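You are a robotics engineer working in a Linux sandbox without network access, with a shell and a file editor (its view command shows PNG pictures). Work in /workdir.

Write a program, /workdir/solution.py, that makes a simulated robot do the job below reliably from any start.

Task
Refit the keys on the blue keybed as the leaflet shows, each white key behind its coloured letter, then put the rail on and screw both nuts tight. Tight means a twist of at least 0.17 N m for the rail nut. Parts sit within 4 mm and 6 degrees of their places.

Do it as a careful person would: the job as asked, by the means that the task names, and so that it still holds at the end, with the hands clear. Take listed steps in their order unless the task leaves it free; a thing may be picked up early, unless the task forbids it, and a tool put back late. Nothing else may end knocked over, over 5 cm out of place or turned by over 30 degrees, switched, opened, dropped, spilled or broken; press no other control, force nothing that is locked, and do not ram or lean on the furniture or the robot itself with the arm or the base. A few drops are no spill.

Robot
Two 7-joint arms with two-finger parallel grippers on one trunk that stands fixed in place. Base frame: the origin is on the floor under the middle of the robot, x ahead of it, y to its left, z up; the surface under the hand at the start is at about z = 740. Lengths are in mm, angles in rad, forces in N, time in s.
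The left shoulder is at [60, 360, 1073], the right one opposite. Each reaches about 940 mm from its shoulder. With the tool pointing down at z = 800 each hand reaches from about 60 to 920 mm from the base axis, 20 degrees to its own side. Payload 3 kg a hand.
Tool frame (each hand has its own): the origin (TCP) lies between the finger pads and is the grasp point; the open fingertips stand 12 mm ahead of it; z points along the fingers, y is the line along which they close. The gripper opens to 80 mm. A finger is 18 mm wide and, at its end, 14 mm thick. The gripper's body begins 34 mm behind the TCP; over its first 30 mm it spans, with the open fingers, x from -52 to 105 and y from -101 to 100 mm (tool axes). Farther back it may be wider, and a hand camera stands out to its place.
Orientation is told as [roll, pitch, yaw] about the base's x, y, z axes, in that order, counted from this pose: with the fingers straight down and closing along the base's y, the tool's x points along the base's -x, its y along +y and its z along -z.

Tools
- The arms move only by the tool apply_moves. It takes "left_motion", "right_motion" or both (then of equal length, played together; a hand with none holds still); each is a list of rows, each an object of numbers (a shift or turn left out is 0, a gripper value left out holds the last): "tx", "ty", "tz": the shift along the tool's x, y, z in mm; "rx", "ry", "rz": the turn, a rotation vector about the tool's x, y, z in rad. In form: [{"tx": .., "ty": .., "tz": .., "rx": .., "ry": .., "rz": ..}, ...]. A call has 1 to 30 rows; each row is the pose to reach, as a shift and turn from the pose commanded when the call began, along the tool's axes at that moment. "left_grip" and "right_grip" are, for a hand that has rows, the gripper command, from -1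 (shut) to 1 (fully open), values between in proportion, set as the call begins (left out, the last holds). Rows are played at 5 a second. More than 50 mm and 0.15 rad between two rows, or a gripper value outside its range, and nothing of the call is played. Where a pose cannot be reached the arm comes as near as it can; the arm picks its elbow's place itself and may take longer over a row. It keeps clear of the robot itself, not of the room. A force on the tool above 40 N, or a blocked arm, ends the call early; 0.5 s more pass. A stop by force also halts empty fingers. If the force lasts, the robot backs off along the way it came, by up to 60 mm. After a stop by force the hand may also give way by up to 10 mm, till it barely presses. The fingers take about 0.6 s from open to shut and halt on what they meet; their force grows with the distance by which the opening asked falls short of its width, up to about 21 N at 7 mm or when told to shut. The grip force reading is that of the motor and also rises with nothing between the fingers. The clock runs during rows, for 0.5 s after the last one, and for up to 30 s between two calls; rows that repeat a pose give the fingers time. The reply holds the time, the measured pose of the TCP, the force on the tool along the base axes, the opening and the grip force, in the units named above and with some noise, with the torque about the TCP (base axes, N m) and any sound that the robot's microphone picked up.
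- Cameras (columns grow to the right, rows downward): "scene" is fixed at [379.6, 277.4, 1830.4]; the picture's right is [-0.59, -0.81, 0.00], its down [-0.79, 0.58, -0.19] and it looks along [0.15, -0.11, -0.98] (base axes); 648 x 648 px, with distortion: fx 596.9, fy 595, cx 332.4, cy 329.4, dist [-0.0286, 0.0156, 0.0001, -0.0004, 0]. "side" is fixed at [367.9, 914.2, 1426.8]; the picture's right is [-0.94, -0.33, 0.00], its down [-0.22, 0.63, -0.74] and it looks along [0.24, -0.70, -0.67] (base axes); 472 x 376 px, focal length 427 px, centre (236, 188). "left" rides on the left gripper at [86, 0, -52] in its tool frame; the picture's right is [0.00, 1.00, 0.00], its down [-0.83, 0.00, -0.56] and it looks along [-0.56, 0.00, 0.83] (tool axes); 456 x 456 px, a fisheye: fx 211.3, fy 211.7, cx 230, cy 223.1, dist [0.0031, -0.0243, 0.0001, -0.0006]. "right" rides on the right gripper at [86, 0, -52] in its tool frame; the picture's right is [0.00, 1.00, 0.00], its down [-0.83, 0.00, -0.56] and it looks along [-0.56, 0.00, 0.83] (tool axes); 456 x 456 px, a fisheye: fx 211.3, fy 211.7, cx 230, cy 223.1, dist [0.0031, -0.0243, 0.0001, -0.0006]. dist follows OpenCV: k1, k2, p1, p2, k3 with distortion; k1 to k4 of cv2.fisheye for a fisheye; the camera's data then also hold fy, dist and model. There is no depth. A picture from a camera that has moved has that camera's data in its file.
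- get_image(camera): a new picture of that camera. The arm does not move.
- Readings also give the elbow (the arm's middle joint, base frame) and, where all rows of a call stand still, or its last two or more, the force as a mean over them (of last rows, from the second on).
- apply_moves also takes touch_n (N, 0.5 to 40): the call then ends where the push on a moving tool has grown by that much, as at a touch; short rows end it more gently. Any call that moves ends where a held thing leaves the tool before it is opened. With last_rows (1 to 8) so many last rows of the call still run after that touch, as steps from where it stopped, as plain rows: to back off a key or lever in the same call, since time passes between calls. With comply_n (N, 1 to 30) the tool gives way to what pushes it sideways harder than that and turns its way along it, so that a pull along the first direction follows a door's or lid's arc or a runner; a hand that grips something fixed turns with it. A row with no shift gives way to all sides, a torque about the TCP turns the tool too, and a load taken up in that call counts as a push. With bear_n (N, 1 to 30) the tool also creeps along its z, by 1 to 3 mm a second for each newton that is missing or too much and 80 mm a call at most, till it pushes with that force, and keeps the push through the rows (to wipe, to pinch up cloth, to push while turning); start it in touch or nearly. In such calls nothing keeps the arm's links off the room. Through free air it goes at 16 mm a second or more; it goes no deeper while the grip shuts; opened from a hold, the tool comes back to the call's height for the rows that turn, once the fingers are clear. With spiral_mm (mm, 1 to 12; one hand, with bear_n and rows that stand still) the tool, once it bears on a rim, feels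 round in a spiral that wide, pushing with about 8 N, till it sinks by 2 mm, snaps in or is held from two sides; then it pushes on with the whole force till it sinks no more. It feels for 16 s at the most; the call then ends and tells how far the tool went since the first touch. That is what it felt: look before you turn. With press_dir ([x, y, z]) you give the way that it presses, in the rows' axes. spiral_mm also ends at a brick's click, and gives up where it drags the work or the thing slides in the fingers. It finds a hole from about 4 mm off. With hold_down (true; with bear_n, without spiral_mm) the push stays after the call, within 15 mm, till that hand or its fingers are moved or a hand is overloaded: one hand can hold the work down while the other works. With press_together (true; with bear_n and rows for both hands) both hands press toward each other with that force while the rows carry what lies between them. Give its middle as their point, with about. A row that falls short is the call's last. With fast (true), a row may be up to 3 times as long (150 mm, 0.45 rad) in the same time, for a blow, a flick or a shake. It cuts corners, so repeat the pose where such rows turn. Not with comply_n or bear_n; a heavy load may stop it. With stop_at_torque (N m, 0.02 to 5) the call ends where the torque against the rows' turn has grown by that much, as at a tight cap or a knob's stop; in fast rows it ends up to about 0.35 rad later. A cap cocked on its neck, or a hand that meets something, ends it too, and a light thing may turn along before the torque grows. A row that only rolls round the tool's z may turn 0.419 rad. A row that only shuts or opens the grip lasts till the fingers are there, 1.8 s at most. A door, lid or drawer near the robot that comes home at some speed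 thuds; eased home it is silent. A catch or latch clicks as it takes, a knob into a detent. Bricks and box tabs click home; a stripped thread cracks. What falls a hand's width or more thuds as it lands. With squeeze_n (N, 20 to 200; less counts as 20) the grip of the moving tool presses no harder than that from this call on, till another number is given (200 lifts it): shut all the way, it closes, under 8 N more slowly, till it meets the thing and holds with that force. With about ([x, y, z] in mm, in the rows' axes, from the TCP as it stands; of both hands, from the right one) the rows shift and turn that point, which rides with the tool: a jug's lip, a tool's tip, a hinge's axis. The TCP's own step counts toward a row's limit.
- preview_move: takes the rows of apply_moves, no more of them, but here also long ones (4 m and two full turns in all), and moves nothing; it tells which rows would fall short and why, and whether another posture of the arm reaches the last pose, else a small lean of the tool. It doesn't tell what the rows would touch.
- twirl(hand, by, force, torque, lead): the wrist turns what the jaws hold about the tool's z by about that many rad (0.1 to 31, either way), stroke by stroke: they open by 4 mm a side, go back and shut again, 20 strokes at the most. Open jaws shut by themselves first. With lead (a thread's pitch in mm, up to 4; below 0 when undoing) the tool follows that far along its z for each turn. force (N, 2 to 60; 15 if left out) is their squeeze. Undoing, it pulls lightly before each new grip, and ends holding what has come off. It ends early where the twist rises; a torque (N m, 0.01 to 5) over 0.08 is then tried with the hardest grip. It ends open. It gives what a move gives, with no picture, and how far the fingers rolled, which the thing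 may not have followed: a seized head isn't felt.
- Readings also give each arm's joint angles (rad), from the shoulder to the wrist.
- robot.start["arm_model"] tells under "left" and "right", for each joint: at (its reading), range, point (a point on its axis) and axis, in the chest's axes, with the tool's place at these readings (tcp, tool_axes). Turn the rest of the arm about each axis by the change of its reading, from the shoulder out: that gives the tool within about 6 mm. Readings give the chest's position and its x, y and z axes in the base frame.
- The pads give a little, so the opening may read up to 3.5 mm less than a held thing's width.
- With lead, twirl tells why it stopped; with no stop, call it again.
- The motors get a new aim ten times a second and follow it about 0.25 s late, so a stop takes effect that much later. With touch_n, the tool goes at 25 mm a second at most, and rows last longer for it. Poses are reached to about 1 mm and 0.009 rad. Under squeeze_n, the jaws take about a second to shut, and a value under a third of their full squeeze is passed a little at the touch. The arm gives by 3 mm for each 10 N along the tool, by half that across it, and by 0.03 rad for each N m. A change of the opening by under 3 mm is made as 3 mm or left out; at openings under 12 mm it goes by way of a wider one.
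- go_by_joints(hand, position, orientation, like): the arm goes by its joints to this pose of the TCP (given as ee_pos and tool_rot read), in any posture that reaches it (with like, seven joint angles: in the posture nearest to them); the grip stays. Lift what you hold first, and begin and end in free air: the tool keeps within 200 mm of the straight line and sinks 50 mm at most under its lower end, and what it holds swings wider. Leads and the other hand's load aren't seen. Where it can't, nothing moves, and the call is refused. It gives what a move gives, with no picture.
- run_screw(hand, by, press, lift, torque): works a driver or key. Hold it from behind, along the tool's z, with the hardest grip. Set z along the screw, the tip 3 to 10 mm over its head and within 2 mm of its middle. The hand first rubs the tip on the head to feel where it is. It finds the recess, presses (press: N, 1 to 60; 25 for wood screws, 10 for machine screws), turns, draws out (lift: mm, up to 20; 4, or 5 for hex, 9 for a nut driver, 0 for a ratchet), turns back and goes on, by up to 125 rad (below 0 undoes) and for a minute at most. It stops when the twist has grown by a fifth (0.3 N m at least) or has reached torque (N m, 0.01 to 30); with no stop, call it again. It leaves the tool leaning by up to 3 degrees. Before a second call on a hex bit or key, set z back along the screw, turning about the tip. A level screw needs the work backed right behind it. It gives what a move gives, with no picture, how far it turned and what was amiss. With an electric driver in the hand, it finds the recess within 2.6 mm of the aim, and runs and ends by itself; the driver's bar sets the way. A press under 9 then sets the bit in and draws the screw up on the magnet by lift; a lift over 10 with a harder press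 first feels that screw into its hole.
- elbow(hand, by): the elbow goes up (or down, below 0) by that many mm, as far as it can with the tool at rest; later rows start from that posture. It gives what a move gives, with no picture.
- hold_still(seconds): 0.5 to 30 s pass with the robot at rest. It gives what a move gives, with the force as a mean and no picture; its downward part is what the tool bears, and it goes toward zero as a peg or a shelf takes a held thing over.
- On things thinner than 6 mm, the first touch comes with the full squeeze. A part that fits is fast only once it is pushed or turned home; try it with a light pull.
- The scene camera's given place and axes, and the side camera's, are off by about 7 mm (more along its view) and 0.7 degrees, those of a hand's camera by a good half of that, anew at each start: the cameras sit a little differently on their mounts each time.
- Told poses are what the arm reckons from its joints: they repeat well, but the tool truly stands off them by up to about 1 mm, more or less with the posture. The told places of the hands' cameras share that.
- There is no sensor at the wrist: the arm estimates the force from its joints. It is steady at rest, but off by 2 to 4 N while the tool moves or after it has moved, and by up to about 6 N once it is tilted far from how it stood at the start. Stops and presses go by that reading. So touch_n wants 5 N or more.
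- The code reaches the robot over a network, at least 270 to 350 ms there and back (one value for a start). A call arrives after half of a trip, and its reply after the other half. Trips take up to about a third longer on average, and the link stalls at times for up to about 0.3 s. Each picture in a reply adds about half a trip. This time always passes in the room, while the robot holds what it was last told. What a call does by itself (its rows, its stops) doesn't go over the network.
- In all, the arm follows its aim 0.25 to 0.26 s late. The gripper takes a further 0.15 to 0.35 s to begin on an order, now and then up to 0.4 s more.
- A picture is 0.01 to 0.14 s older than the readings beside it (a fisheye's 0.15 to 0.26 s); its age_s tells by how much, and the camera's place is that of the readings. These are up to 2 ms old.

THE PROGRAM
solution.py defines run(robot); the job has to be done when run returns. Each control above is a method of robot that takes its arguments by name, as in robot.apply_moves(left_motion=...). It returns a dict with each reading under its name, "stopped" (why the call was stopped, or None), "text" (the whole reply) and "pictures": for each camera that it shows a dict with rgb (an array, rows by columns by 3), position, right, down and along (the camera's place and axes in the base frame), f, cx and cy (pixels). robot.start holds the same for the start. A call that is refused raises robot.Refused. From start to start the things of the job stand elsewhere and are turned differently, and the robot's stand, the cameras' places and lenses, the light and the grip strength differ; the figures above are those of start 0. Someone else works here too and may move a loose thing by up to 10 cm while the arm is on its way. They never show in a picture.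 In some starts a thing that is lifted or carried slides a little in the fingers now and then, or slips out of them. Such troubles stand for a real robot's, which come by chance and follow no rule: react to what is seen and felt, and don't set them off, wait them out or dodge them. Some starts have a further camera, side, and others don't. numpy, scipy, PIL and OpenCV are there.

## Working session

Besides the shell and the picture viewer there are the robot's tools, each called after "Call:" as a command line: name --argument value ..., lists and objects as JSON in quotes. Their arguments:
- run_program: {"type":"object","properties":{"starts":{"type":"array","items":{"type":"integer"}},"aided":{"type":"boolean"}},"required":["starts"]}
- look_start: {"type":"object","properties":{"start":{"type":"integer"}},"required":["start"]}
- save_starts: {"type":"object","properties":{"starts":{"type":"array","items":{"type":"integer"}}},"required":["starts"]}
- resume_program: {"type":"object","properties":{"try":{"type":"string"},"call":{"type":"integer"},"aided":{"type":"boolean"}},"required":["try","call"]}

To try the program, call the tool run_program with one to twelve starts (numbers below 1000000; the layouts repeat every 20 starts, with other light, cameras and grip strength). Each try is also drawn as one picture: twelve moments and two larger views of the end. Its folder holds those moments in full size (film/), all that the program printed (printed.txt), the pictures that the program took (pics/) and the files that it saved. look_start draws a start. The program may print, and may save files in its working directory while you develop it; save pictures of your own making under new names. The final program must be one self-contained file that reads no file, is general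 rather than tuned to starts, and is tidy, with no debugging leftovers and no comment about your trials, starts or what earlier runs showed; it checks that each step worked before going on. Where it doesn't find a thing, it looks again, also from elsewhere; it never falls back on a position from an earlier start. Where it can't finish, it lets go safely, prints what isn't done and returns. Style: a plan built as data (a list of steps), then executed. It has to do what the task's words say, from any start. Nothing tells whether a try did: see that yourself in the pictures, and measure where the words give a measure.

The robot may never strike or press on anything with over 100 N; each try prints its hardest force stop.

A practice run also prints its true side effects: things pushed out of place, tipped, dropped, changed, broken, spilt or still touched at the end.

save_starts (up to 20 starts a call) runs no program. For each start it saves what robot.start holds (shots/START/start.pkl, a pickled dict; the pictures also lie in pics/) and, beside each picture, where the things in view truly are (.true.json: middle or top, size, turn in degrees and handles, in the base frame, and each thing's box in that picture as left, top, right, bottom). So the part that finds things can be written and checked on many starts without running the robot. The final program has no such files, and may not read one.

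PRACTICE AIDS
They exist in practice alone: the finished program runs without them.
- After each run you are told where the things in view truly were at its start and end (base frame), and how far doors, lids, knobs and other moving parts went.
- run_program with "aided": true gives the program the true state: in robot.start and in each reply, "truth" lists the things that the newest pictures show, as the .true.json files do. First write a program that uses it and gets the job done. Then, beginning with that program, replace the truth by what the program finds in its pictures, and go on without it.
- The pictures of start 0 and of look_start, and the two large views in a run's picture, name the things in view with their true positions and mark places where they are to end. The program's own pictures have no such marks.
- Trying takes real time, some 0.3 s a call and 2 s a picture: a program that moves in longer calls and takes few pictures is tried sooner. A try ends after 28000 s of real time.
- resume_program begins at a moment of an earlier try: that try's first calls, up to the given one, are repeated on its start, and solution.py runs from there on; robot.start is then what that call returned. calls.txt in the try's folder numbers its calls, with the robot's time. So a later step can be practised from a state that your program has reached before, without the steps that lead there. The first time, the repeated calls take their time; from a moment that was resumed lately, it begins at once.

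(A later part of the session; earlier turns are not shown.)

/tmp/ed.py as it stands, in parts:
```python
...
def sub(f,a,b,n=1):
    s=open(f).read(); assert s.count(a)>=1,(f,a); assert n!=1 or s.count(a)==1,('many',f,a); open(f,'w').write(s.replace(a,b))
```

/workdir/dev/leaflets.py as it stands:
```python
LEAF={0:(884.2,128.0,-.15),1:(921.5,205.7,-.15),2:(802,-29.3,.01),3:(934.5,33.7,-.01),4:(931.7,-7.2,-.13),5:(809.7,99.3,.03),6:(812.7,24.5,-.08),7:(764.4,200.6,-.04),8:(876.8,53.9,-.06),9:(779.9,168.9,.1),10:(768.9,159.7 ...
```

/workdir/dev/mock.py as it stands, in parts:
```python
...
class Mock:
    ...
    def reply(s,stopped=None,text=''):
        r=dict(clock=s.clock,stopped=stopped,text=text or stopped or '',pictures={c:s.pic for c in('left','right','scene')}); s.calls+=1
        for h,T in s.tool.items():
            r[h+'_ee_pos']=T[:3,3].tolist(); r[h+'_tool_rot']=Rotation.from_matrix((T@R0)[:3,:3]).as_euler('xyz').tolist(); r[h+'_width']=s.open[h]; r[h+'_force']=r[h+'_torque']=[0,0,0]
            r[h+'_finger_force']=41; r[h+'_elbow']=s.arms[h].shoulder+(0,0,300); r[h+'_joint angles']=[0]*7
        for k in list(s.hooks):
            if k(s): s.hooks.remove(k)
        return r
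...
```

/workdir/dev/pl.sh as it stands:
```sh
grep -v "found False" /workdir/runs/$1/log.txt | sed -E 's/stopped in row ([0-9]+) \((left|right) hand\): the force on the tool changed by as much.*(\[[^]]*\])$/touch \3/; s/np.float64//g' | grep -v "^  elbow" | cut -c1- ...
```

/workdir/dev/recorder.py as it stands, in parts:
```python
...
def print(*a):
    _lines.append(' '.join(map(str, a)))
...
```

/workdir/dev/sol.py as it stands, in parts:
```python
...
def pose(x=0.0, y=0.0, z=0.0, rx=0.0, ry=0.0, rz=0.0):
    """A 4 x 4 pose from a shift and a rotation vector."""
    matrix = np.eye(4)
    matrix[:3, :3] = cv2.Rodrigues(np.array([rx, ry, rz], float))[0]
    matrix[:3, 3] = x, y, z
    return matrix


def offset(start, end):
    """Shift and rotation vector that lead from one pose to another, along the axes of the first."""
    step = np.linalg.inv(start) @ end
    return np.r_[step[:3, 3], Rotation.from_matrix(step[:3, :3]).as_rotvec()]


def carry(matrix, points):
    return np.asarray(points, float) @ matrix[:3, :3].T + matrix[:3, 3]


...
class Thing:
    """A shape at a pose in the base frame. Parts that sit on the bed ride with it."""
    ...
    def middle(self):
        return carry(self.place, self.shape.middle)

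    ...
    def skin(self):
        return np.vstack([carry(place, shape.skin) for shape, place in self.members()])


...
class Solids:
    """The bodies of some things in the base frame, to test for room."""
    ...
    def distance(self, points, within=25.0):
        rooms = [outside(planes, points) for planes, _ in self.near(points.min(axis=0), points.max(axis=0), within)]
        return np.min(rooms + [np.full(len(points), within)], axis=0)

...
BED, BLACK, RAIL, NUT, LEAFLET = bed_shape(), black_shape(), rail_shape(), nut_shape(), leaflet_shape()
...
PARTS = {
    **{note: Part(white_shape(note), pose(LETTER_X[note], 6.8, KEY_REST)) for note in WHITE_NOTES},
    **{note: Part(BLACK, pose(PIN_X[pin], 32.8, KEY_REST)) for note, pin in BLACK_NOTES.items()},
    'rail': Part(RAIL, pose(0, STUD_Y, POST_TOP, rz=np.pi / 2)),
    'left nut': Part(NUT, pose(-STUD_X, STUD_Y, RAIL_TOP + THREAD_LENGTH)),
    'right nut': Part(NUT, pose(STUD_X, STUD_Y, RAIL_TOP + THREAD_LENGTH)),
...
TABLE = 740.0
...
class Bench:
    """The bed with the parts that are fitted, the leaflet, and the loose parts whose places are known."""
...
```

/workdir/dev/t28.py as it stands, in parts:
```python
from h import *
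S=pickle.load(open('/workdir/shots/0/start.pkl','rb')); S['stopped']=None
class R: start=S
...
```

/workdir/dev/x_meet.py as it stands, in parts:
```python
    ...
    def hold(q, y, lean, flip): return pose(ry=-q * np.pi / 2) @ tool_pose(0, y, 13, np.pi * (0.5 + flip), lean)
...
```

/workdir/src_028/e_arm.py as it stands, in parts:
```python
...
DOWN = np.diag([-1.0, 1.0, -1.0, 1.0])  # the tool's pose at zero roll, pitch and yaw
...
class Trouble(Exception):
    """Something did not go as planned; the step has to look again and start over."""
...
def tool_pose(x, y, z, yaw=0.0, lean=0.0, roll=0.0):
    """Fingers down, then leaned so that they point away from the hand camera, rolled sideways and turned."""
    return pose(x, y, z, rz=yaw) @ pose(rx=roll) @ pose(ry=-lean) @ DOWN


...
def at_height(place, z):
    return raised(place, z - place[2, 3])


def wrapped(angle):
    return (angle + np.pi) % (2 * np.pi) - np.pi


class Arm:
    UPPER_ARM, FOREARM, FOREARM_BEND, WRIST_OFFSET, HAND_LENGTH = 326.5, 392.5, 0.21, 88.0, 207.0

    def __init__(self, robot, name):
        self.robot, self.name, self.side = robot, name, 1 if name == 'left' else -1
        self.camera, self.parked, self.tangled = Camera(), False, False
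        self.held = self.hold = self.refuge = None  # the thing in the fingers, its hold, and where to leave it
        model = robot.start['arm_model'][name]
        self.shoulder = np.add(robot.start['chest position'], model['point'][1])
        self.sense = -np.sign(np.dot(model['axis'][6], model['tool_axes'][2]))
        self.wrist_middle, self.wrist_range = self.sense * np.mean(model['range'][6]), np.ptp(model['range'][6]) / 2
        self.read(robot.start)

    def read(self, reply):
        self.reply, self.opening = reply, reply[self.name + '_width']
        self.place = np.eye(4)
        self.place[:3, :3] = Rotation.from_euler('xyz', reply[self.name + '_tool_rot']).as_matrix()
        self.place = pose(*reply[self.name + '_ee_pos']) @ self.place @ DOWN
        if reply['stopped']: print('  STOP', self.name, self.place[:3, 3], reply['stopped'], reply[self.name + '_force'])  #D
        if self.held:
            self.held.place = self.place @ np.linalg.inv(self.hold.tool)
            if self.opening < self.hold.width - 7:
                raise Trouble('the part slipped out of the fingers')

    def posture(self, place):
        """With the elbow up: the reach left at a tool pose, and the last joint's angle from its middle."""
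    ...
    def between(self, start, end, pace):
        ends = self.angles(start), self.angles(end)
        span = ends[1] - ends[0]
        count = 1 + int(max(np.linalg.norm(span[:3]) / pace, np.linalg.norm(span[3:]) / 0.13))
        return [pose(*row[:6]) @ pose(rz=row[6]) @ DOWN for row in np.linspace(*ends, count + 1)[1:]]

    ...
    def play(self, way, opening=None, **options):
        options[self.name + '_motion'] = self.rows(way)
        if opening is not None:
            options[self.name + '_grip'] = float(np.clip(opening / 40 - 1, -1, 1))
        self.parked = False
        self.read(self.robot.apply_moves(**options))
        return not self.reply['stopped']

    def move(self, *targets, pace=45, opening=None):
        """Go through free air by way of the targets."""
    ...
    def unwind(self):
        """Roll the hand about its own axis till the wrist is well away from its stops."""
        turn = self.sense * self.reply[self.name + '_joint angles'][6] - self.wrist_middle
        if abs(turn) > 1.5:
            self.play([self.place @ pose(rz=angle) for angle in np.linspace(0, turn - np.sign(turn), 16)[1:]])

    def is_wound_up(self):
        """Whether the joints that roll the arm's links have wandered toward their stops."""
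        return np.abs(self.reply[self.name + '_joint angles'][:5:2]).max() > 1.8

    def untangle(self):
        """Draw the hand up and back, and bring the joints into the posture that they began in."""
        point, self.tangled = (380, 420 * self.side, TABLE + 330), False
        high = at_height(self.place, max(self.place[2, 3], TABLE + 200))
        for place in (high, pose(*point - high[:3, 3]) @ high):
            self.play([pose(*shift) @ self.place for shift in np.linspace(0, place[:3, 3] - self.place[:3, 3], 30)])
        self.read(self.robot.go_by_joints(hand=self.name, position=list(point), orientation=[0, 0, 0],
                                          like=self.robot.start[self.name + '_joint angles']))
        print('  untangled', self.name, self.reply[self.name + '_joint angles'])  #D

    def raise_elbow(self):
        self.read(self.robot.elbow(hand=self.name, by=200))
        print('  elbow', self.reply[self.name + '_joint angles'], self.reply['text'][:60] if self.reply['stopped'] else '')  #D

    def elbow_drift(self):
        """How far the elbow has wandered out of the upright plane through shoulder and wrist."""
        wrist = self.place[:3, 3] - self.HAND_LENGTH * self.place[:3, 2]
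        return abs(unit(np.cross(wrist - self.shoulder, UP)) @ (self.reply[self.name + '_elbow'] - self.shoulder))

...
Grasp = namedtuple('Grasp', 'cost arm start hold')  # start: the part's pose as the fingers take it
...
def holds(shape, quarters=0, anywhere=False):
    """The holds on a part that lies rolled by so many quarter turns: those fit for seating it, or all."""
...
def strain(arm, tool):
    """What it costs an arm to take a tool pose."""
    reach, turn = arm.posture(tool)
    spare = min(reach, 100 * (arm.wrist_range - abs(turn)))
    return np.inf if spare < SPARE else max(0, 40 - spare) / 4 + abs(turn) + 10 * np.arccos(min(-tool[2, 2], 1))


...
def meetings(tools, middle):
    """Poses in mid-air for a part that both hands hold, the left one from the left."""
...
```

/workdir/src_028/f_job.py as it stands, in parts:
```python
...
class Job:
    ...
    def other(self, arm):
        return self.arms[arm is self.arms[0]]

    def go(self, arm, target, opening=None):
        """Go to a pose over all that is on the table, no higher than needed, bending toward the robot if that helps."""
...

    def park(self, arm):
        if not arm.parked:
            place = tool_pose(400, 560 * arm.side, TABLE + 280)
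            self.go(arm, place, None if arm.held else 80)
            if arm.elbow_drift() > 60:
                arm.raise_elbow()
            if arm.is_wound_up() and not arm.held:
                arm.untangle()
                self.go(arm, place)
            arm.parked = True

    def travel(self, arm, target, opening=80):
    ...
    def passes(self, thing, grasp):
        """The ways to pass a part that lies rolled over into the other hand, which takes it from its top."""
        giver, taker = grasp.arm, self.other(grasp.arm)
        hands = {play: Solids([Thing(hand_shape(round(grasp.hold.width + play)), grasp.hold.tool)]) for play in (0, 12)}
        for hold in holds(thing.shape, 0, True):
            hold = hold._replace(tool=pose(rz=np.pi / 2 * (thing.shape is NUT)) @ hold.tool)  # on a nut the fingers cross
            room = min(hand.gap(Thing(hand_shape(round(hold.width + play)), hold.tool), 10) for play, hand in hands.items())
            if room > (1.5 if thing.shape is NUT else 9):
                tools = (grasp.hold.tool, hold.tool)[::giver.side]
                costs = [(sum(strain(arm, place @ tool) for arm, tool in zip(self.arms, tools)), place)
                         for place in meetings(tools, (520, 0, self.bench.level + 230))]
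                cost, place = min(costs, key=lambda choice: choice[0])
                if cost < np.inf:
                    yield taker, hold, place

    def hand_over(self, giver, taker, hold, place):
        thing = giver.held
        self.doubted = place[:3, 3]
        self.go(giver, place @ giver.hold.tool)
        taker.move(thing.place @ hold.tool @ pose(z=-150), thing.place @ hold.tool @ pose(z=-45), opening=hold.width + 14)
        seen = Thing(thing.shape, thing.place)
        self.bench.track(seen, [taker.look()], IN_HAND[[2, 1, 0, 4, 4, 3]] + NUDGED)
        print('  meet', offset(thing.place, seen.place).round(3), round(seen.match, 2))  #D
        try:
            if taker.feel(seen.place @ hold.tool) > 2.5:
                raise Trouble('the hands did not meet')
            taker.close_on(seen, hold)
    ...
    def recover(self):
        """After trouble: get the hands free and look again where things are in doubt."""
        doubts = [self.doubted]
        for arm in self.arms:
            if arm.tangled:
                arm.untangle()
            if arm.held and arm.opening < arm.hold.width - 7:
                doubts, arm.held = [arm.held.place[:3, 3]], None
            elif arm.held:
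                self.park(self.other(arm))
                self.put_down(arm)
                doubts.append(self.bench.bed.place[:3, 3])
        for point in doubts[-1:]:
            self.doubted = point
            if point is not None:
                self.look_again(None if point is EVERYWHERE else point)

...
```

```bash
cd /workdir; cat dev/mock.py; cat dev/x_lie.py; grep -l "  meet" runs/*/log.txt
```

```text
"""Kinematic stand-in for the robot: perfect moves, truth instead of vision. Catches logic errors and collisions."""
import sys, pickle, json, builtins, traceback
sys.path.insert(0,'/workdir/dev')
import sol
from h import *
from leaflets import LEAF
class Refused(Exception): pass
def gap(a,b,within=5): return Solids([a]).gap(b,within)
class Mock:
    Refused=Refused
    def __init__(s,layout,events=()):
        s.start=pickle.load(open(f'/workdir/shots/{layout}/start.pkl','rb')); s.start.setdefault('stopped',None)
        tr={}
        for f in glob.glob(f'/workdir/shots/{layout}/pics/*.true.json'):
            j=json.load(open(f))
            for t in (j['things'] if isinstance(j,dict) else j): tr[t['name'],tuple(t['centre'])]=t
        s.things=truth_things(tr.values()); s.bed=[t for t in s.things if t.shape is BED][0]
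        nut=[t for t in s.things if t.shape is NUT][0]; s.things.append(Thing(NUT,nut.place@pose(55))); s.things[-1].name='nut'
        x,y,yaw=LEAF[layout]; s.leaflet=Thing(LEAFLET,pose(x,y,740,rz=yaw)); s.leaflet.name='leaflet'; s.things.append(s.leaflet)
        s.trays=[pose(*np.median([t.place[:3,3] for t in s.things if sg*(t.place[1,3]-s.bed.place[1,3])>0 and t.shape.kind=='white'],axis=0)) for sg in(1,-1)]
        s.tool={h:toolpose(s.start,h) for h in ('left','right')}; s.open={h:80. for h in s.tool}; s.held={h:None for h in s.tool}
        s.clock=0; s.calls=0; s.pics=0; s.warn=[]; s.events=list(events); s.carries=0; s.turned={}; s.worst=99; s.way=0; s.hooks=[]
        s.pic=dict(s.start['pictures']['left']); s.pic['rgb']=np.zeros((8,8,3),np.uint8)
    def reply(s,stopped=None,text=''):
        r=dict(clock=s.clock,stopped=stopped,text=text or stopped or '',pictures={c:s.pic for c in('left','right','scene')}); s.calls+=1
        for h,T in s.tool.items():
            r[h+'_ee_pos']=T[:3,3].tolist(); r[h+'_tool_rot']=Rotation.from_matrix((T@R0)[:3,:3]).as_euler('xyz').tolist(); r[h+'_width']=s.open[h]; r[h+'_force']=r[h+'_torque']=[0,0,0]
            r[h+'_finger_force']=41; r[h+'_elbow']=s.arms[h].shoulder+(0,0,300); r[h+'_joint angles']=[0]*7
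        for k in list(s.hooks):
            if k(s): s.hooks.remove(k)
        return r
    def get_image(s,camera): s.clock+=.5; s.pics+=1; return s.reply()
    def hold_still(s,seconds): s.clock+=seconds; return s.reply()
    def elbow(s,**k): return s.reply()
    def say(s,m):
        m=f'{s.job.step}: {m}'
        if m not in s.warn: s.warn.append(m)
    def grip(s,h,w):
        T=s.tool[h]
        if s.held[h] and w>s.open[h]+1:
            t=s.held[h][0]; s.held[h]=None
            if not any(v and v[0] is t for v in s.held.values()): s.drop(t)
        if w<s.open[h] and not s.held[h]:
            for t in s.things:
                p=grid(np.linspace(-9,9,7),np.arange(-s.open[h]/2,s.open[h]/2,.5),np.linspace(-8,12,11)); p=p[Solids([t]).distance(carry(T,p))<0]
                if len(p) and np.ptp(p[:,1])>w:
                    s.held[h]=(t,np.linalg.inv(T)@t.place); s.open[h]=np.ptp(p[:,1])+.2; s.carries+=1; s.way=0; t.seat=0; return
        if not s.held[h]: s.open[h]=w
    def drop(s,t):
        if t is s.bed: return
        for n,(sh,seat) in PARTS.items():
            for tw in twins(sh,s.bed.place@seat):
                o=offset(tw,t.place)
                if sh is t.shape and np.abs(o[:2]).max()<2 and -2<o[2]<16 and np.abs(o[3:5 if sh is NUT else 6]).max()<.05:
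                    t.place=tw; t.seat=n; return
        low=t.skin()[:,2].min()
        if low>s.floor(t)+7: s.say(f'released in the air at {low:.0f}')
        t.place=raised(t.place,s.floor(t)-low)
    def on_tray(s,p): return np.min([np.max(np.abs(p[:,:2]-T[:2,3]-(48,0))-(142,135),axis=1) for T in s.trays],axis=0)
    def floor(s,t): return 749 if s.on_tray(t.place[None,:3,3])[0]<0 else 740
    def hits(s,h):
        t=s.held[h] and s.held[h][0]
        others=[o for o in s.things if o is not t and np.linalg.norm(o.place[:3,3]-s.tool[h][:3,3])<(330 if o is not s.leaflet else 600)]
        hand=Thing(hand_shape(round(s.open[h])),s.tool[h]); out=[]; H=Solids([hand])
        if hand.skin()[:,2].min()<740: out.append('hand-table')
        out+=[f'hand-{o.name}' for o in others if H.gap(o,1)<-.3]
        g='left' if h=='right' else 'right'
        if H.gap(Thing(hand_shape(round(s.open[g])),s.tool[g]),3)<1: out.append('hand-hand')
        if t and t is not s.bed:
            if t.skin()[:,2].min()<s.floor(t)-1: out.append('held-floor')
            T=Solids([t])
            out+=[f'held-{o.name}' for o in others if T.gap(o,1)<-2.1 and not (o is s.bed and abs(offset(s.bed.place,t.place)[1]-PARTS_Y[t.shape.kind])<3)]
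        return out
    def apply_moves(s,left_motion=None,right_motion=None,left_grip=None,right_grip=None,touch_n=None,**kw):
        stop=None
        for h,rows,g in (('left',left_motion,left_grip),('right',right_motion,right_grip)):
            if not rows: continue
            if not 1<=len(rows)<=30: raise Refused('rows')
            P=[s.tool[h]]+[s.tool[h]@pose(*[r.get(k,0) for k in('tx','ty','tz','rx','ry','rz')]) for r in rows]
            for a,b in zip(P,P[1:]):
                o=offset(a,b)
                if np.linalg.norm(o[:3])>50 or np.linalg.norm(o[3:])>.15: s.say('row too long'); raise Refused('long')
            if g is not None: s.grip(h,40*(g+1))
            s.clock+=1
            for a,b in zip(P,P[1:]):
                o=offset(a,b); d=np.linalg.norm(o[:3]); n=int(d/(2 if touch_n else 15))+1; s.clock+=max(.2,d/25 if touch_n else 0)
                sp=s.arms[h].spare(b); s.worst=min(s.worst,sp)
                if sp<0: s.say(f'{h} out of reach')
                for i in range(1,n+1):
                    s.tool[h]=a@pose(*o*i/n)
                    if s.held[h]:
                        t,rel=s.held[h]; t.place=s.tool[h]@rel; s.way+=d/n
                        for e in s.events:
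                            if e[0]==s.carries and s.way>e[1] and t is not s.bed:
                                s.events.remove(e); s.held[h]=None; s.open[h]=0; e[2](s,t); return s.reply('the held thing left the tool')
                    hit=s.hits(h)
                    if hit:
                        if hit!=['held-floor'] or not touch_n: s.say(f'{h} {hit} touch={touch_n}')
                        if touch_n:
                            s.tool[h]=a@pose(*o*(i-1)/n)
                            if s.held[h]: s.held[h][0].place=s.tool[h]@s.held[h][1]
                            return s.reply('the force on the tool changed')
        return s.reply()
    def twirl(s,hand,by,lead,**kw):
        t=min((t for t in s.things if t.shape is NUT),key=lambda t:np.linalg.norm(t.place[:3,3]-s.tool[hand][:3,3]))
        left=37.5-s.turned.get(t,0); d=min(by,left); s.turned[t]=s.turned.get(t,0)+d; t.place=raised(t.place,-d/6.25); s.tool[hand]=raised(s.tool[hand],-d/10); s.clock+=4*d+3; s.open[hand]=32
        if gap(s.leaflet,Thing(SWEPT,s.tool[hand]))<0: s.say('twirl-leaflet')
        r=s.reply(None,'stopped: the twist at the wrist rose to the torque asked for' if left<by else 'twirled'); r['fingers rolled']=d; return r
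PARTS_Y=dict(white=6.8,black=32.8,rail=82,nut=82)
def install(m):
    def track(self,thing,views,doubt,*a,**k):
        c=[(np.abs(offset(thing.place,tw)*[1,1,1,60,30,60]).max(),tw) for t in m.things if t.shape is thing.shape for tw in twins(t.shape,t.place)]
        if thing.shape is NUT: c=[(np.abs(thing.place[:3,3]-tw[:3,3]).max()+30*np.abs(thing.place[:3,2]-tw[:3,2]).max()+.01*d,tw) for d,tw in c]
        d,tw=min(c,key=lambda c:c[0]); ok=d<max(8,3*max(doubt[:3])); thing.match=.9*ok; thing.evidence=20 if ok else -20
        if ok: thing.place=tw.copy()
        return ok
    def find_bed(self,*a,**k): self.bed.place=m.bed.place.copy(); self.bed.match=.9; return True
    def find_loose(self,views,low,high,*a,**k):
        self.top=TopView(views,low,high)
        for t in m.things:
            if t.shape in self.missing() and (t.place[:2,3]>low).all() and (t.place[:2,3]<high).all() and not self.buried(t,.1) and not any(np.abs(u.place-t.place).max()<5 for u in self.loose):
                self.loose.append(Thing(t.shape,t.place.copy()))
        return []
    def sits(self,name,views):
        self.last=None; return any(getattr(t,'seat',0)==name for t in m.things)
    Bench.track=track; Bench.find_bed=find_bed; Bench.find_loose=find_loose; Bench.sits=sits; Bench.calibrate=lambda *a:None; Camera.balance=lambda *a:None
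    TopView.search=lambda self,thing,count:[m.bed.place.copy()]
    def paint_at(self,paint,p):
        d=m.on_tray(p); x0=m.trays[0][0,3]
        return 1.*(d<-3) if paint=='mat' else 1.*((d>8)&(p[:,0]>x0-130)&(p[:,0]<x0+220))
    TopView.paint_at=paint_at
def trial(layout,events=(),verbose=False,steps=None,hooks=(),tag=''):
    m=Mock(layout,events); m.hooks=list(hooks); install(m); lines=[]; t0=time.time()
    sol.print=lambda *a:lines.append(' '.join(map(str,a)))
    job=Job(m); m.arms={a.name:a for a in job.arms}; m.job=job; plan=PLAN if steps is None else [PLAN[i] for i in steps]
    try:
        job.execute(plan); ok=all(job.is_done(s) for s in plan); job.clear_hands()
    except Exception: lines.append('CRASH: '+traceback.format_exc()[-600:]); ok=False
    print(layout,tag,'OK' if ok else 'FAILED','seated',len({getattr(t,'seat',0) for t in m.things}-{0}),'clock',round(m.clock),'calls',m.calls,'pics',m.pics,'carries',m.carries,'spare',round(m.worst),'cpu',round(time.time()-t0),m.warn[:6],[l[:700] for l in lines if l[0]!=' ' and ': ' in l][:4],flush=True)
    if verbose: print('\n'.join(l[:170] for l in lines))
    return m
if __name__=='__main__':
    for l in eval(sys.argv[1]): trial(l,verbose=len(sys.argv)>2)


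# ---- development only: lay parts down awkwardly, to try the recovery
def nearest(job, shape, point):
    return min((t for t in job.bench.loose if t.shape is shape), key=lambda t: np.linalg.norm(t.middle - point))


def right_it(job, shape, point):
    bench = job.bench
    for _ in range(5):
        try:
            things = [t for t in bench.loose if t.shape is shape and not lies_level(t)]
            if shape in bench.missing():
                job.look_again(point); continue
            if not things:
                print('RIGHTED: ' + shape.kind); return
            point = things[0].middle
            job.set_aside(things[0])
        except Trouble as trouble:
            print(f'trouble: {trouble}'); job.recover()
    print('NOT RIGHTED: ' + shape.kind)


def lean_nut(job, nut):
    bench = job.bench
    choices = [h for h in holds(NUT, 0, True) if abs(h.cost - 1.5) < 0.01 and h.tool[2, 0] < 0]
    grasp = first(job.clear(nut, grasps(job.arms, nut, choices)), 'no grasp')
    place = pose(*nut.place[:3, 3]); arm = grasp.arm
    job.pick(nut, grasp, grasp.start)
    tools = [tool_pose(*place[:2, 3], 0, yaw, -0.68) for yaw in np.arange(12) * np.pi / 6]
    tools = [raised(t, 752 - Thing(NUT, t @ np.linalg.inv(arm.hold.tool)).skin()[:, 2].min()) for t in tools]
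    tool = min((t for t in tools if bench.solids().gap(Thing(hand_shape(40), t)) > 4), key=lambda t: strain(arm, t))
    job.go(arm, raised(tool, 15)); arm.feel(tool); print('  tilt', np.arccos(arm.held.place[2, 2]))
    point = arm.let_go(12).middle; job.look_again(point)
    return point


def rim_nut(job, nut):
    u = unit(nut.place[:3, 2] * (1, 1, 0)); yaw = np.arctan2(u[1], u[0]); best = []
    for y in (yaw, yaw + np.pi):
        a = tool_pose(*nut.middle + (0, 0, 5), y); b = tool_pose(*nut.middle + (0, 0, 10), y, -0.7)
        best.append((abs((b @ np.linalg.inv(a) @ nut.place)[2, 2]), a, b))
    _, a, b = min(best, key=lambda c: c[0]); arm = max(job.arms, key=lambda arm: min(arm.spare(a), arm.spare(b)))
    job.travel(arm, raised(a, 30), 40); arm.feel(a); arm.grip(0); print('  rim grip', arm.opening)
    arm.move(raised(a, 25), raised(b, 20)); arm.feel(b); arm.grip(40); job.bench.loose.remove(nut); job.look_again(nut.middle)
    return nut.middle


def flip_nut(job, nut):
    grasp = first(job.clear(nut, grasps(job.arms, nut)), 'no grasp'); giver, taker = grasp.arm, job.other(grasp.arm)
    place = pose(*nut.place[:3, 3])
    job.pick(nut, grasp, grasp.start)
    over = pose(z=14, ry=np.pi); giver.held.place = giver.held.place @ over
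    giver.hold = giver.hold._replace(tool=np.linalg.inv(over) @ giver.hold.tool)
    hold = holds(NUT, 0, True)[0]; hold = hold._replace(tool=pose(rz=heading(giver.hold.tool) + np.pi / 2 - heading(hold.tool)) @ hold.tool)
    tools = (giver.hold.tool, hold.tool)[::giver.side]
    cost, meeting = min(((sum(strain(arm, p @ t) for arm, t in zip(job.arms, tools)), p) for p in meetings(tools, (520, 0, 970))), key=lambda c: c[0])
    track, job.bench.track = job.bench.track, lambda *a: None
    try: job.hand_over(giver, taker, hold, meeting)
    finally: job.bench.track = track
    taker.refuge = easiest(taker, hold, twins(NUT, place))[1]
    job.put_down(taker); point = job.bench.loose.pop().middle; job.look_again(point)
    return point


def gap_key(job, key, side):
    bench = job.bench
    goal = bench.bed.place @ pose(side * 122, -30, 21)
    grasp = first(job.clear(key, grasps(job.arms, key, holds(BLACK), [goal])), 'no grasp'); arm = grasp.arm
    job.pick(key, grasp, grasp.start)
    job.go(arm, raised(goal, 30) @ arm.hold.tool); arm.feel(raised(goal, 4) @ arm.hold.tool); arm.let_go(30)
    job.look_again(goal[:3, 3]); key = nearest(job, BLACK, goal[:3, 3])
    out = side * bench.bed.place[:3, 0]; room = (carry(np.linalg.inv(bench.bed.place), key.skin())[:, 0] * side).min() - 119.5
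    print('  in gap', key.middle.round(), roll_of(key), round(room))
    if room > 4:
        job.stroke(key, [key.middle + UP * Solids([key]).lift(key.middle[None], 0)], -out * (room - 1), 2.5)
    return goal[:3, 3]


def run(robot):
    np.set_printoptions(precision=3, suppress=True, linewidth=200)
    job = Job(robot); job.execute(PLAN[:1]); bench = job.bench
    nut = lambda: min((t for t in bench.loose if t.shape is NUT), key=lambda t: (t.place[2, 2] > 0.9, t.place[0, 3] + abs(t.place[1, 3])))
    def rim():
        lean_nut(job, nut())
        return rim_nut(job, nut()) if not lies_level(nut()) else nut().middle
    side = 1 if robot.start['left_ee_pos'][0] * 10 % 2 < 1 else -1
    scenes = [('gap', BLACK, lambda: gap_key(job, nearest(job, BLACK, carry(bench.bed.place, (side * 200, -60, 0))), side)),
              ('lean', NUT, lambda: lean_nut(job, nut())), ('rim', NUT, rim), ('flip', NUT, lambda: flip_nut(job, nut()))]
    for name, shape, make in scenes:
        job.step = name
        print('SCENE ' + name)
        try:
            point = make()
            print(f'made {name}: ', [(t.middle.round().tolist(), round(np.arccos(t.place[2, 2]), 2)) for t in bench.loose if not lies_level(t)], len(bench.missing()))
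            right_it(job, shape, point)
        except (Trouble, robot.Refused, ValueError) as trouble:
            print(f'scene trouble: {trouble}')
            try: job.recover()
            except Trouble: pass
    job.clear_hands()
runs/015_start39/log.txt
runs/020_start60/log.txt
runs/020_start71/log.txt
runs/020_start75/log.txt
runs/022_start129/log.txt
runs/022_start131/log.txt
runs/022_start132/log.txt
runs/022_start138/log.txt
runs/023_start210/log.txt
runs/024_start235/log.txt
```

```bash
cd /workdir; python3 - <<'E'
exec(open('/tmp/ed.py').read())
e='src/e_arm.py'; f='src/f_job.py'
sub(e,'''class Arm:
    UPPER_ARM''','''class Chain:
    """An arm's joints: where they put the tool, and which of their angles reach a pose."""

    def __init__(self, start, name):
        model, chest, tool = start['arm_model'][name], pose(*start['chest position']), np.eye(4)
        chest[:3, :3] = np.transpose(start['chest axes'])
        tool[:3, :3], tool[:3, 3] = np.transpose(model['tool_axes']), model['tcp']
        self.at, self.tool = np.array(model['at']), chest @ tool
        self.points, self.axes = carry(chest, model['point']), model['axis'] @ chest[:3, :3].T
        self.middle, self.range = np.mean(model['range'], axis=1), np.ptp(model['range'], axis=1) / 2

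    def forward(self, joints):
        """The tool's pose, and how it shifts and turns with each joint."""
        place, axes, points = np.eye(4), [], []
        for axis, point, angle in zip(self.axes, self.points, joints - self.at):
            axes.append(place[:3, :3] @ axis)
            points.append(carry(place, point))
            turn = pose(0, 0, 0, *axis * angle)
            turn[:3, 3] = point - turn[:3, :3] @ point
            place = place @ turn
        place = place @ self.tool
        return place, np.hstack([np.cross(axes, place[:3, 3] - points) @ place[:3, :3], axes @ place[:3, :3]]).T

    def solve(self, target):
        """The angles that reach a pose nearest to the middles of their ranges, and the most that one is off its middle."""
        joints, scale = self.middle.copy(), np.array([1, 1, 1, 200, 200, 200])
        for ease in [0.3] * 14 + [0] * 4:
            place, slopes = self.forward(joints)
            slopes, error = slopes * scale[:, None] * self.range, offset(place, target) * scale
            pull = ease * (self.middle - joints) / self.range
            step = pull + slopes.T @ np.linalg.solve(slopes @ slopes.T + 400 * np.eye(6), error - slopes @ pull)
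            joints += step * self.range / max(1, 4 * np.abs(step).max())
        joints = self.middle + wrapped(joints - self.middle)
        return joints, np.abs((joints - self.middle) / self.range).max() if np.linalg.norm(error) < 2 else np.inf


class Arm:
    UPPER_ARM''')
sub(e,'''        model = robot.start['arm_model'][name]
        self.shoulder = np.add(robot.start['chest position'], model['point'][1])
        self.sense = -np.sign(np.dot(model['axis'][6], model['tool_axes'][2]))
        self.wrist_middle, self.wrist_range = self.sense * np.mean(model['range'][6]), np.ptp(model['range'][6]) / 2
''','''        self.chain = chain = Chain(robot.start, name)
        self.shoulder, self.sense = chain.points[1], -np.sign(chain.axes[6] @ chain.tool[:3, 2])
        self.wrist_middle, self.wrist_range = self.sense * chain.middle[6], chain.range[6]
''')
sub(e,'''        self.reply, self.opening = reply, reply[self.name + '_width']
''','''        self.reply, self.opening = reply, reply[self.name + '_width']
        self.joints = np.array(reply[self.name + '_joint angles'])
''')
sub(e,"turn = self.sense * self.reply[self.name + '_joint angles'][6] - self.wrist_middle","turn = self.sense * self.joints[6] - self.wrist_middle")
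sub(e,"np.abs(self.reply[self.name + '_joint angles'][:5:2]).max() > 1.8","np.abs(self.joints[:5:2]).max() > 1.8")
s=open(e).read()
a=s.index('    def untangle(self):'); b=s.index('    def raise_elbow(self):')
s=s[:a]+'''    def turn_joints(self, joints, place=None):
        """Go by the joints to a posture, or to the nearest one that gives the tool a pose."""
        place = self.chain.forward(joints)[0] if place is None else place
        turns = Rotation.from_matrix((place @ DOWN)[:3, :3]).as_euler('xyz')
        self.parked = False
        self.read(self.robot.go_by_joints(hand=self.name, position=place[:3, 3].tolist(), orientation=turns.tolist(),
                                          like=joints.tolist()))
        print('  joints', self.name, self.joints, 'off', np.abs(self.joints - joints).max().round(2), round(self.reply['clock']))  #D
        if self.reply['stopped']:
            raise Trouble(f'the {self.name} arm was stopped: {self.reply["stopped"]}')

'''+s[b:]
open(e,'w').write(s)

sub(f,'''    def park(self, arm):
        if not arm.parked:
            place = tool_pose(400, 560 * arm.side, TABLE + 280)
            self.go(arm, place, None if arm.held else 80)
            if arm.elbow_drift() > 60:
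                arm.raise_elbow()
            if arm.is_wound_up() and not arm.held:
                arm.untangle()
                self.go(arm, place)
            arm.parked = True
''','''    def swing(self, arm, target):
        """Go to a pose by the joints, into an easy posture. The shoulder rises on the way if the hand needs that."""
        if arm.place[2, 3] < self.bench.level + 150:
            arm.play(arm.between(arm.place, at_height(arm.place, self.bench.level + 170), 20))
        solids = Solids(self.bench.things + [self.other(arm).load()])
        load = carry(np.linalg.inv(arm.place), arm.load().skin())

        def room(joints):
            points = carry(arm.chain.forward(joints)[0], load)
            return min(points[:, 2].min() - self.bench.level - 30, solids.distance(points, 30).min())

        way = np.linspace(arm.joints, arm.chain.solve(target)[0], 16)
        bow = np.outer(np.interp(range(16), (0, 5, 10, 15), (0, 1, 1, 0)), np.eye(7)[1])
        way = max((way - lift * bow for lift in (0, 0.2, 0.4, 0.6)), key=lambda way: min(map(room, way[1:])))
        print('  swing', arm.name, 'room', round(min(map(room, way[1:]))), 'lift', (way[0, 1] * 2 / 3 + way[-1, 1] / 3 - way[5, 1]).round(1))  #D
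        arm.tangled = True
        arm.turn_joints(way[5])
        arm.turn_joints(way[10])
        arm.turn_joints(way[15], target)
        arm.tangled = bool(target[2, 2] > -0.75)

    def park(self, arm):
        if not arm.parked:
            place = tool_pose(400, 560 * arm.side, TABLE + 280)
            if not arm.tangled:
                self.go(arm, place, None if arm.held else 80)
            if arm.tangled or arm.is_wound_up():
                self.swing(arm, place)
            elif arm.elbow_drift() > 60:
                arm.raise_elbow()
            arm.parked = True
''')
sub(f,'''            if room > (1.5 if thing.shape is NUT else 9):
                tools = (grasp.hold.tool, hold.tool)[::giver.side]
                costs = [(sum(strain(arm, place @ tool) for arm, tool in zip(self.arms, tools)), place)
                         for place in meetings(tools, (520, 0, self.bench.level + 230))]
                cost, place = min(costs, key=lambda choice: choice[0])
                if cost < np.inf:
                    yield taker, hold, place

    def hand_over(self, giver, taker, hold, place):
        thing = giver.held
        self.doubted = place[:3, 3]
        self.go(giver, place @ giver.hold.tool)
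        taker.move(thing.place @ hold.tool @ pose(z=-150), thing.place @ hold.tool @ pose(z=-45), opening=hold.width + 14)
''','''            if room > (1.5 if thing.shape is NUT else 9):
                yield taker, hold

    def meeting(self, grasp, hold):
        """The pose in mid-air, if any, at which both arms reach a part, and can draw back, well within their joints' ranges."""
        tools = (grasp.hold.tool, hold.tool)[::grasp.arm.side]
        costs = [(max(arm.chain.solve(place @ tool @ pose(z=-back))[1] for arm, tool in zip(self.arms, tools) for back in (0, 130)), place)
                 for place in meetings(tools, (560, 0, self.bench.level + 230))]
        cost, place = min(costs, key=lambda choice: choice[0])
        print('  meeting', round(cost, 2))  #D
        return place if cost < 0.85 else None

    def hand_over(self, giver, taker, hold, place):
        thing = giver.held
        self.doubted = place[:3, 3]
        self.swing(giver, place @ giver.hold.tool)
        self.swing(taker, thing.place @ hold.tool @ pose(z=-130))
        taker.move(thing.place @ hold.tool @ pose(z=-45), opening=hold.width + 14)
''')
sub(f,'''            if arm.tangled:
                arm.untangle()
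''','''            if arm.tangled:
                self.park(arm)
''')
E
python3 build.py lib; cat > dev/t47.py <<'E'
import sys,pickle,time; sys.path.insert(0,'/workdir/dev')
from sol import *
np.set_printoptions(precision=2,suppress=True,linewidth=200)
s=pickle.load(open('/workdir/shots/0/start.pkl','rb')); s['stopped']=None
class R: start=s
arms=[Arm(R,n) for n in('left','right')]
print(arms[1].chain.forward(np.array([-0.648,-1.595,1.587,2.702,2.571,0.799,-3.59]))[0][:3,3],'469 -75 1022')
print(arms[0].chain.forward(np.array([-0.33, 0.374, 0.71, 2.129, 2.852, -0.574, -1.89]))[0][:3,3],'473 224 899')
for a in arms:
    t=time.time(); print(a.chain.solve(tool_pose(400,560*a.side,1020)),time.time()-t, a.sense, a.shoulder)
    for yaw in (-2.5,-1,1,2.5): print(yaw,a.chain.solve(tool_pose(600,100*a.side,920,yaw)),a.posture(tool_pose(600,100*a.side,920,yaw)))
rng=np.random.default_rng(0)
sh=PARTS['A'].shape
for shape,q in [(sh,1),(sh,3),(sh,2),(BLACK,1),(BLACK,3),(NUT,2),(RAIL,1)]:
  out=[]
  for k in range(4):
    H=holds(shape,q,True); g=H[rng.integers(len(H)//3)]; giver=arms[k%2]
    class J: pass
    j=Job.__new__(Job); j.arms=arms; j.bench=Bench()
    gr=Grasp(0,giver,None,g)
    for taker,h in itertools.islice(j.passes(Thing(shape,np.eye(4)),gr),1):
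        tools=(g.tool,h.tool)[::giver.side]; res=[]
        for x in (480,560,640):
            c=[(max(a.chain.solve(p@t@pose(z=-b))[1] for a,t in zip(arms,tools) for b in(0,130)),i) for i,p in enumerate(meetings(tools,(x,0,970)))]
            res.append((round(min(c)[0],2),min(c)[1]))
        out.append(res)
  print(shape.kind,q,str(out).replace('np.float64',''),flush=True)
E
time python3 dev/t47.py
```

```text
1938 lines
[ 468.96  -75.23 1022.13] 469 -75 1022
[473.01 223.99 898.61] 473 224 899
(array([-0.36, -0.41, -0.18,  2.63, -0.09,  0.92, -0.46]), np.float64(0.7219504566072732)) 0.009299993515014648 1.0 [  59.87  359.89 1073.1 ]
-2.5 (array([ 0.1 ,  0.36,  0.36,  2.02, -0.18,  0.79, -1.93]), np.float64(0.4001938206171655)) (np.float64(204.76767163666966), np.float64(-1.266137651418159))
-1 (array([ 0.3 ,  0.35,  0.15,  2.02, -0.07,  0.78, -0.5 ]), np.float64(0.30872099001602593)) (np.float64(204.76767163666966), np.float64(0.23386234858184052))
1 (array([ 0.56,  0.34, -0.12,  2.02,  0.06,  0.78,  1.41]), np.float64(0.7672047262266705)) (np.float64(204.76767163666966), np.float64(2.233862348581841))
2.5 (array([-0.09,  0.4 ,  0.56,  2.02, -0.29,  0.8 , -3.14]), np.float64(0.8221544631544475)) (np.float64(204.76767163666966), np.float64(-2.5493229585977453))
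(array([-0.35, -0.41, -0.18,  2.63, -0.09,  0.92, -0.46]), np.float64(0.7220073943545176)) 0.005975484848022461 -1.0 [  59.73 -360.11 1073.1 ]
-2.5 (array([-0.09,  0.4 ,  0.56,  2.02, -0.29,  0.8 , -3.14]), np.float64(0.8219741090141114)) (np.float64(204.54202217195427), np.float64(2.549090457002613))
-1 (array([ 0.56,  0.34, -0.12,  2.02,  0.06,  0.78,  1.41]), np.float64(0.7671989236831177)) (np.float64(204.54202217195427), np.float64(-2.2340948501769726))
1 (array([ 0.3 ,  0.35,  0.15,  2.02, -0.07,  0.78, -0.5 ]), np.float64(0.30815030346704864)) (np.float64(204.54202217195427), np.float64(-0.23409485017697262))
2.5 (array([ 0.1 ,  0.37,  0.36,  2.02, -0.18,  0.79, -1.93]), np.float64(0.40010617469225845)) (np.float64(204.54202217195427), np.float64(1.265905149823027))
white 1 [[((0.59), 3), ((0.65), 2), ((0.72), 1)], [((0.64), 3), ((0.69), 2), ((0.76), 7)]]
white 3 [[((0.57), 3), ((0.61), 2), ((0.68), 1)], [((0.63), 6), ((0.66), 6), ((0.73), 7)], [((0.55), 3), ((0.64), 2), ((0.74), 7)]]
white 2 [[((0.65), 3), ((0.61), 3), ((0.58), 3)], [((0.67), 1), ((0.65), 0), ((0.61), 0)], [((0.66), 0), ((0.63), 0), ((0.58), 0)], [((0.64), 1), ((0.61), 0), ((0.57), 0)]]
black 1 [[((0.58), 4), ((0.62), 3), ((0.7), 2)], [((0.5), 3), ((0.57), 2), ((0.67), 1)]]
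black 3 [[((0.59), 5), ((0.63), 6), ((0.71), 6)], [((0.52), 3), ((0.57), 2), ((0.65), 1)]]
nut 2 [[((0.66), 0), ((0.58), 0), ((0.54), 0)], [((0.63), 5), ((0.6), 5), ((0.57), 5)], [((0.63), 1), ((0.61), 0), ((0.57), 0)], [((0.65), 3), ((0.62), 3), ((0.58), 3)]]
rail 1 [[((0.51), 25), ((0.43), 25), ((0.4), 0)], [((0.56), 3), ((0.53), 2), ((0.64), 1)], [((0.5), 1), ((0.45), 1), ((0.4), 0)], [((0.6), 3), ((0.7), 2), ((0.75), 7)]]
real	0m51.048s
user	0m50.873s
sys	0m0.141s
```

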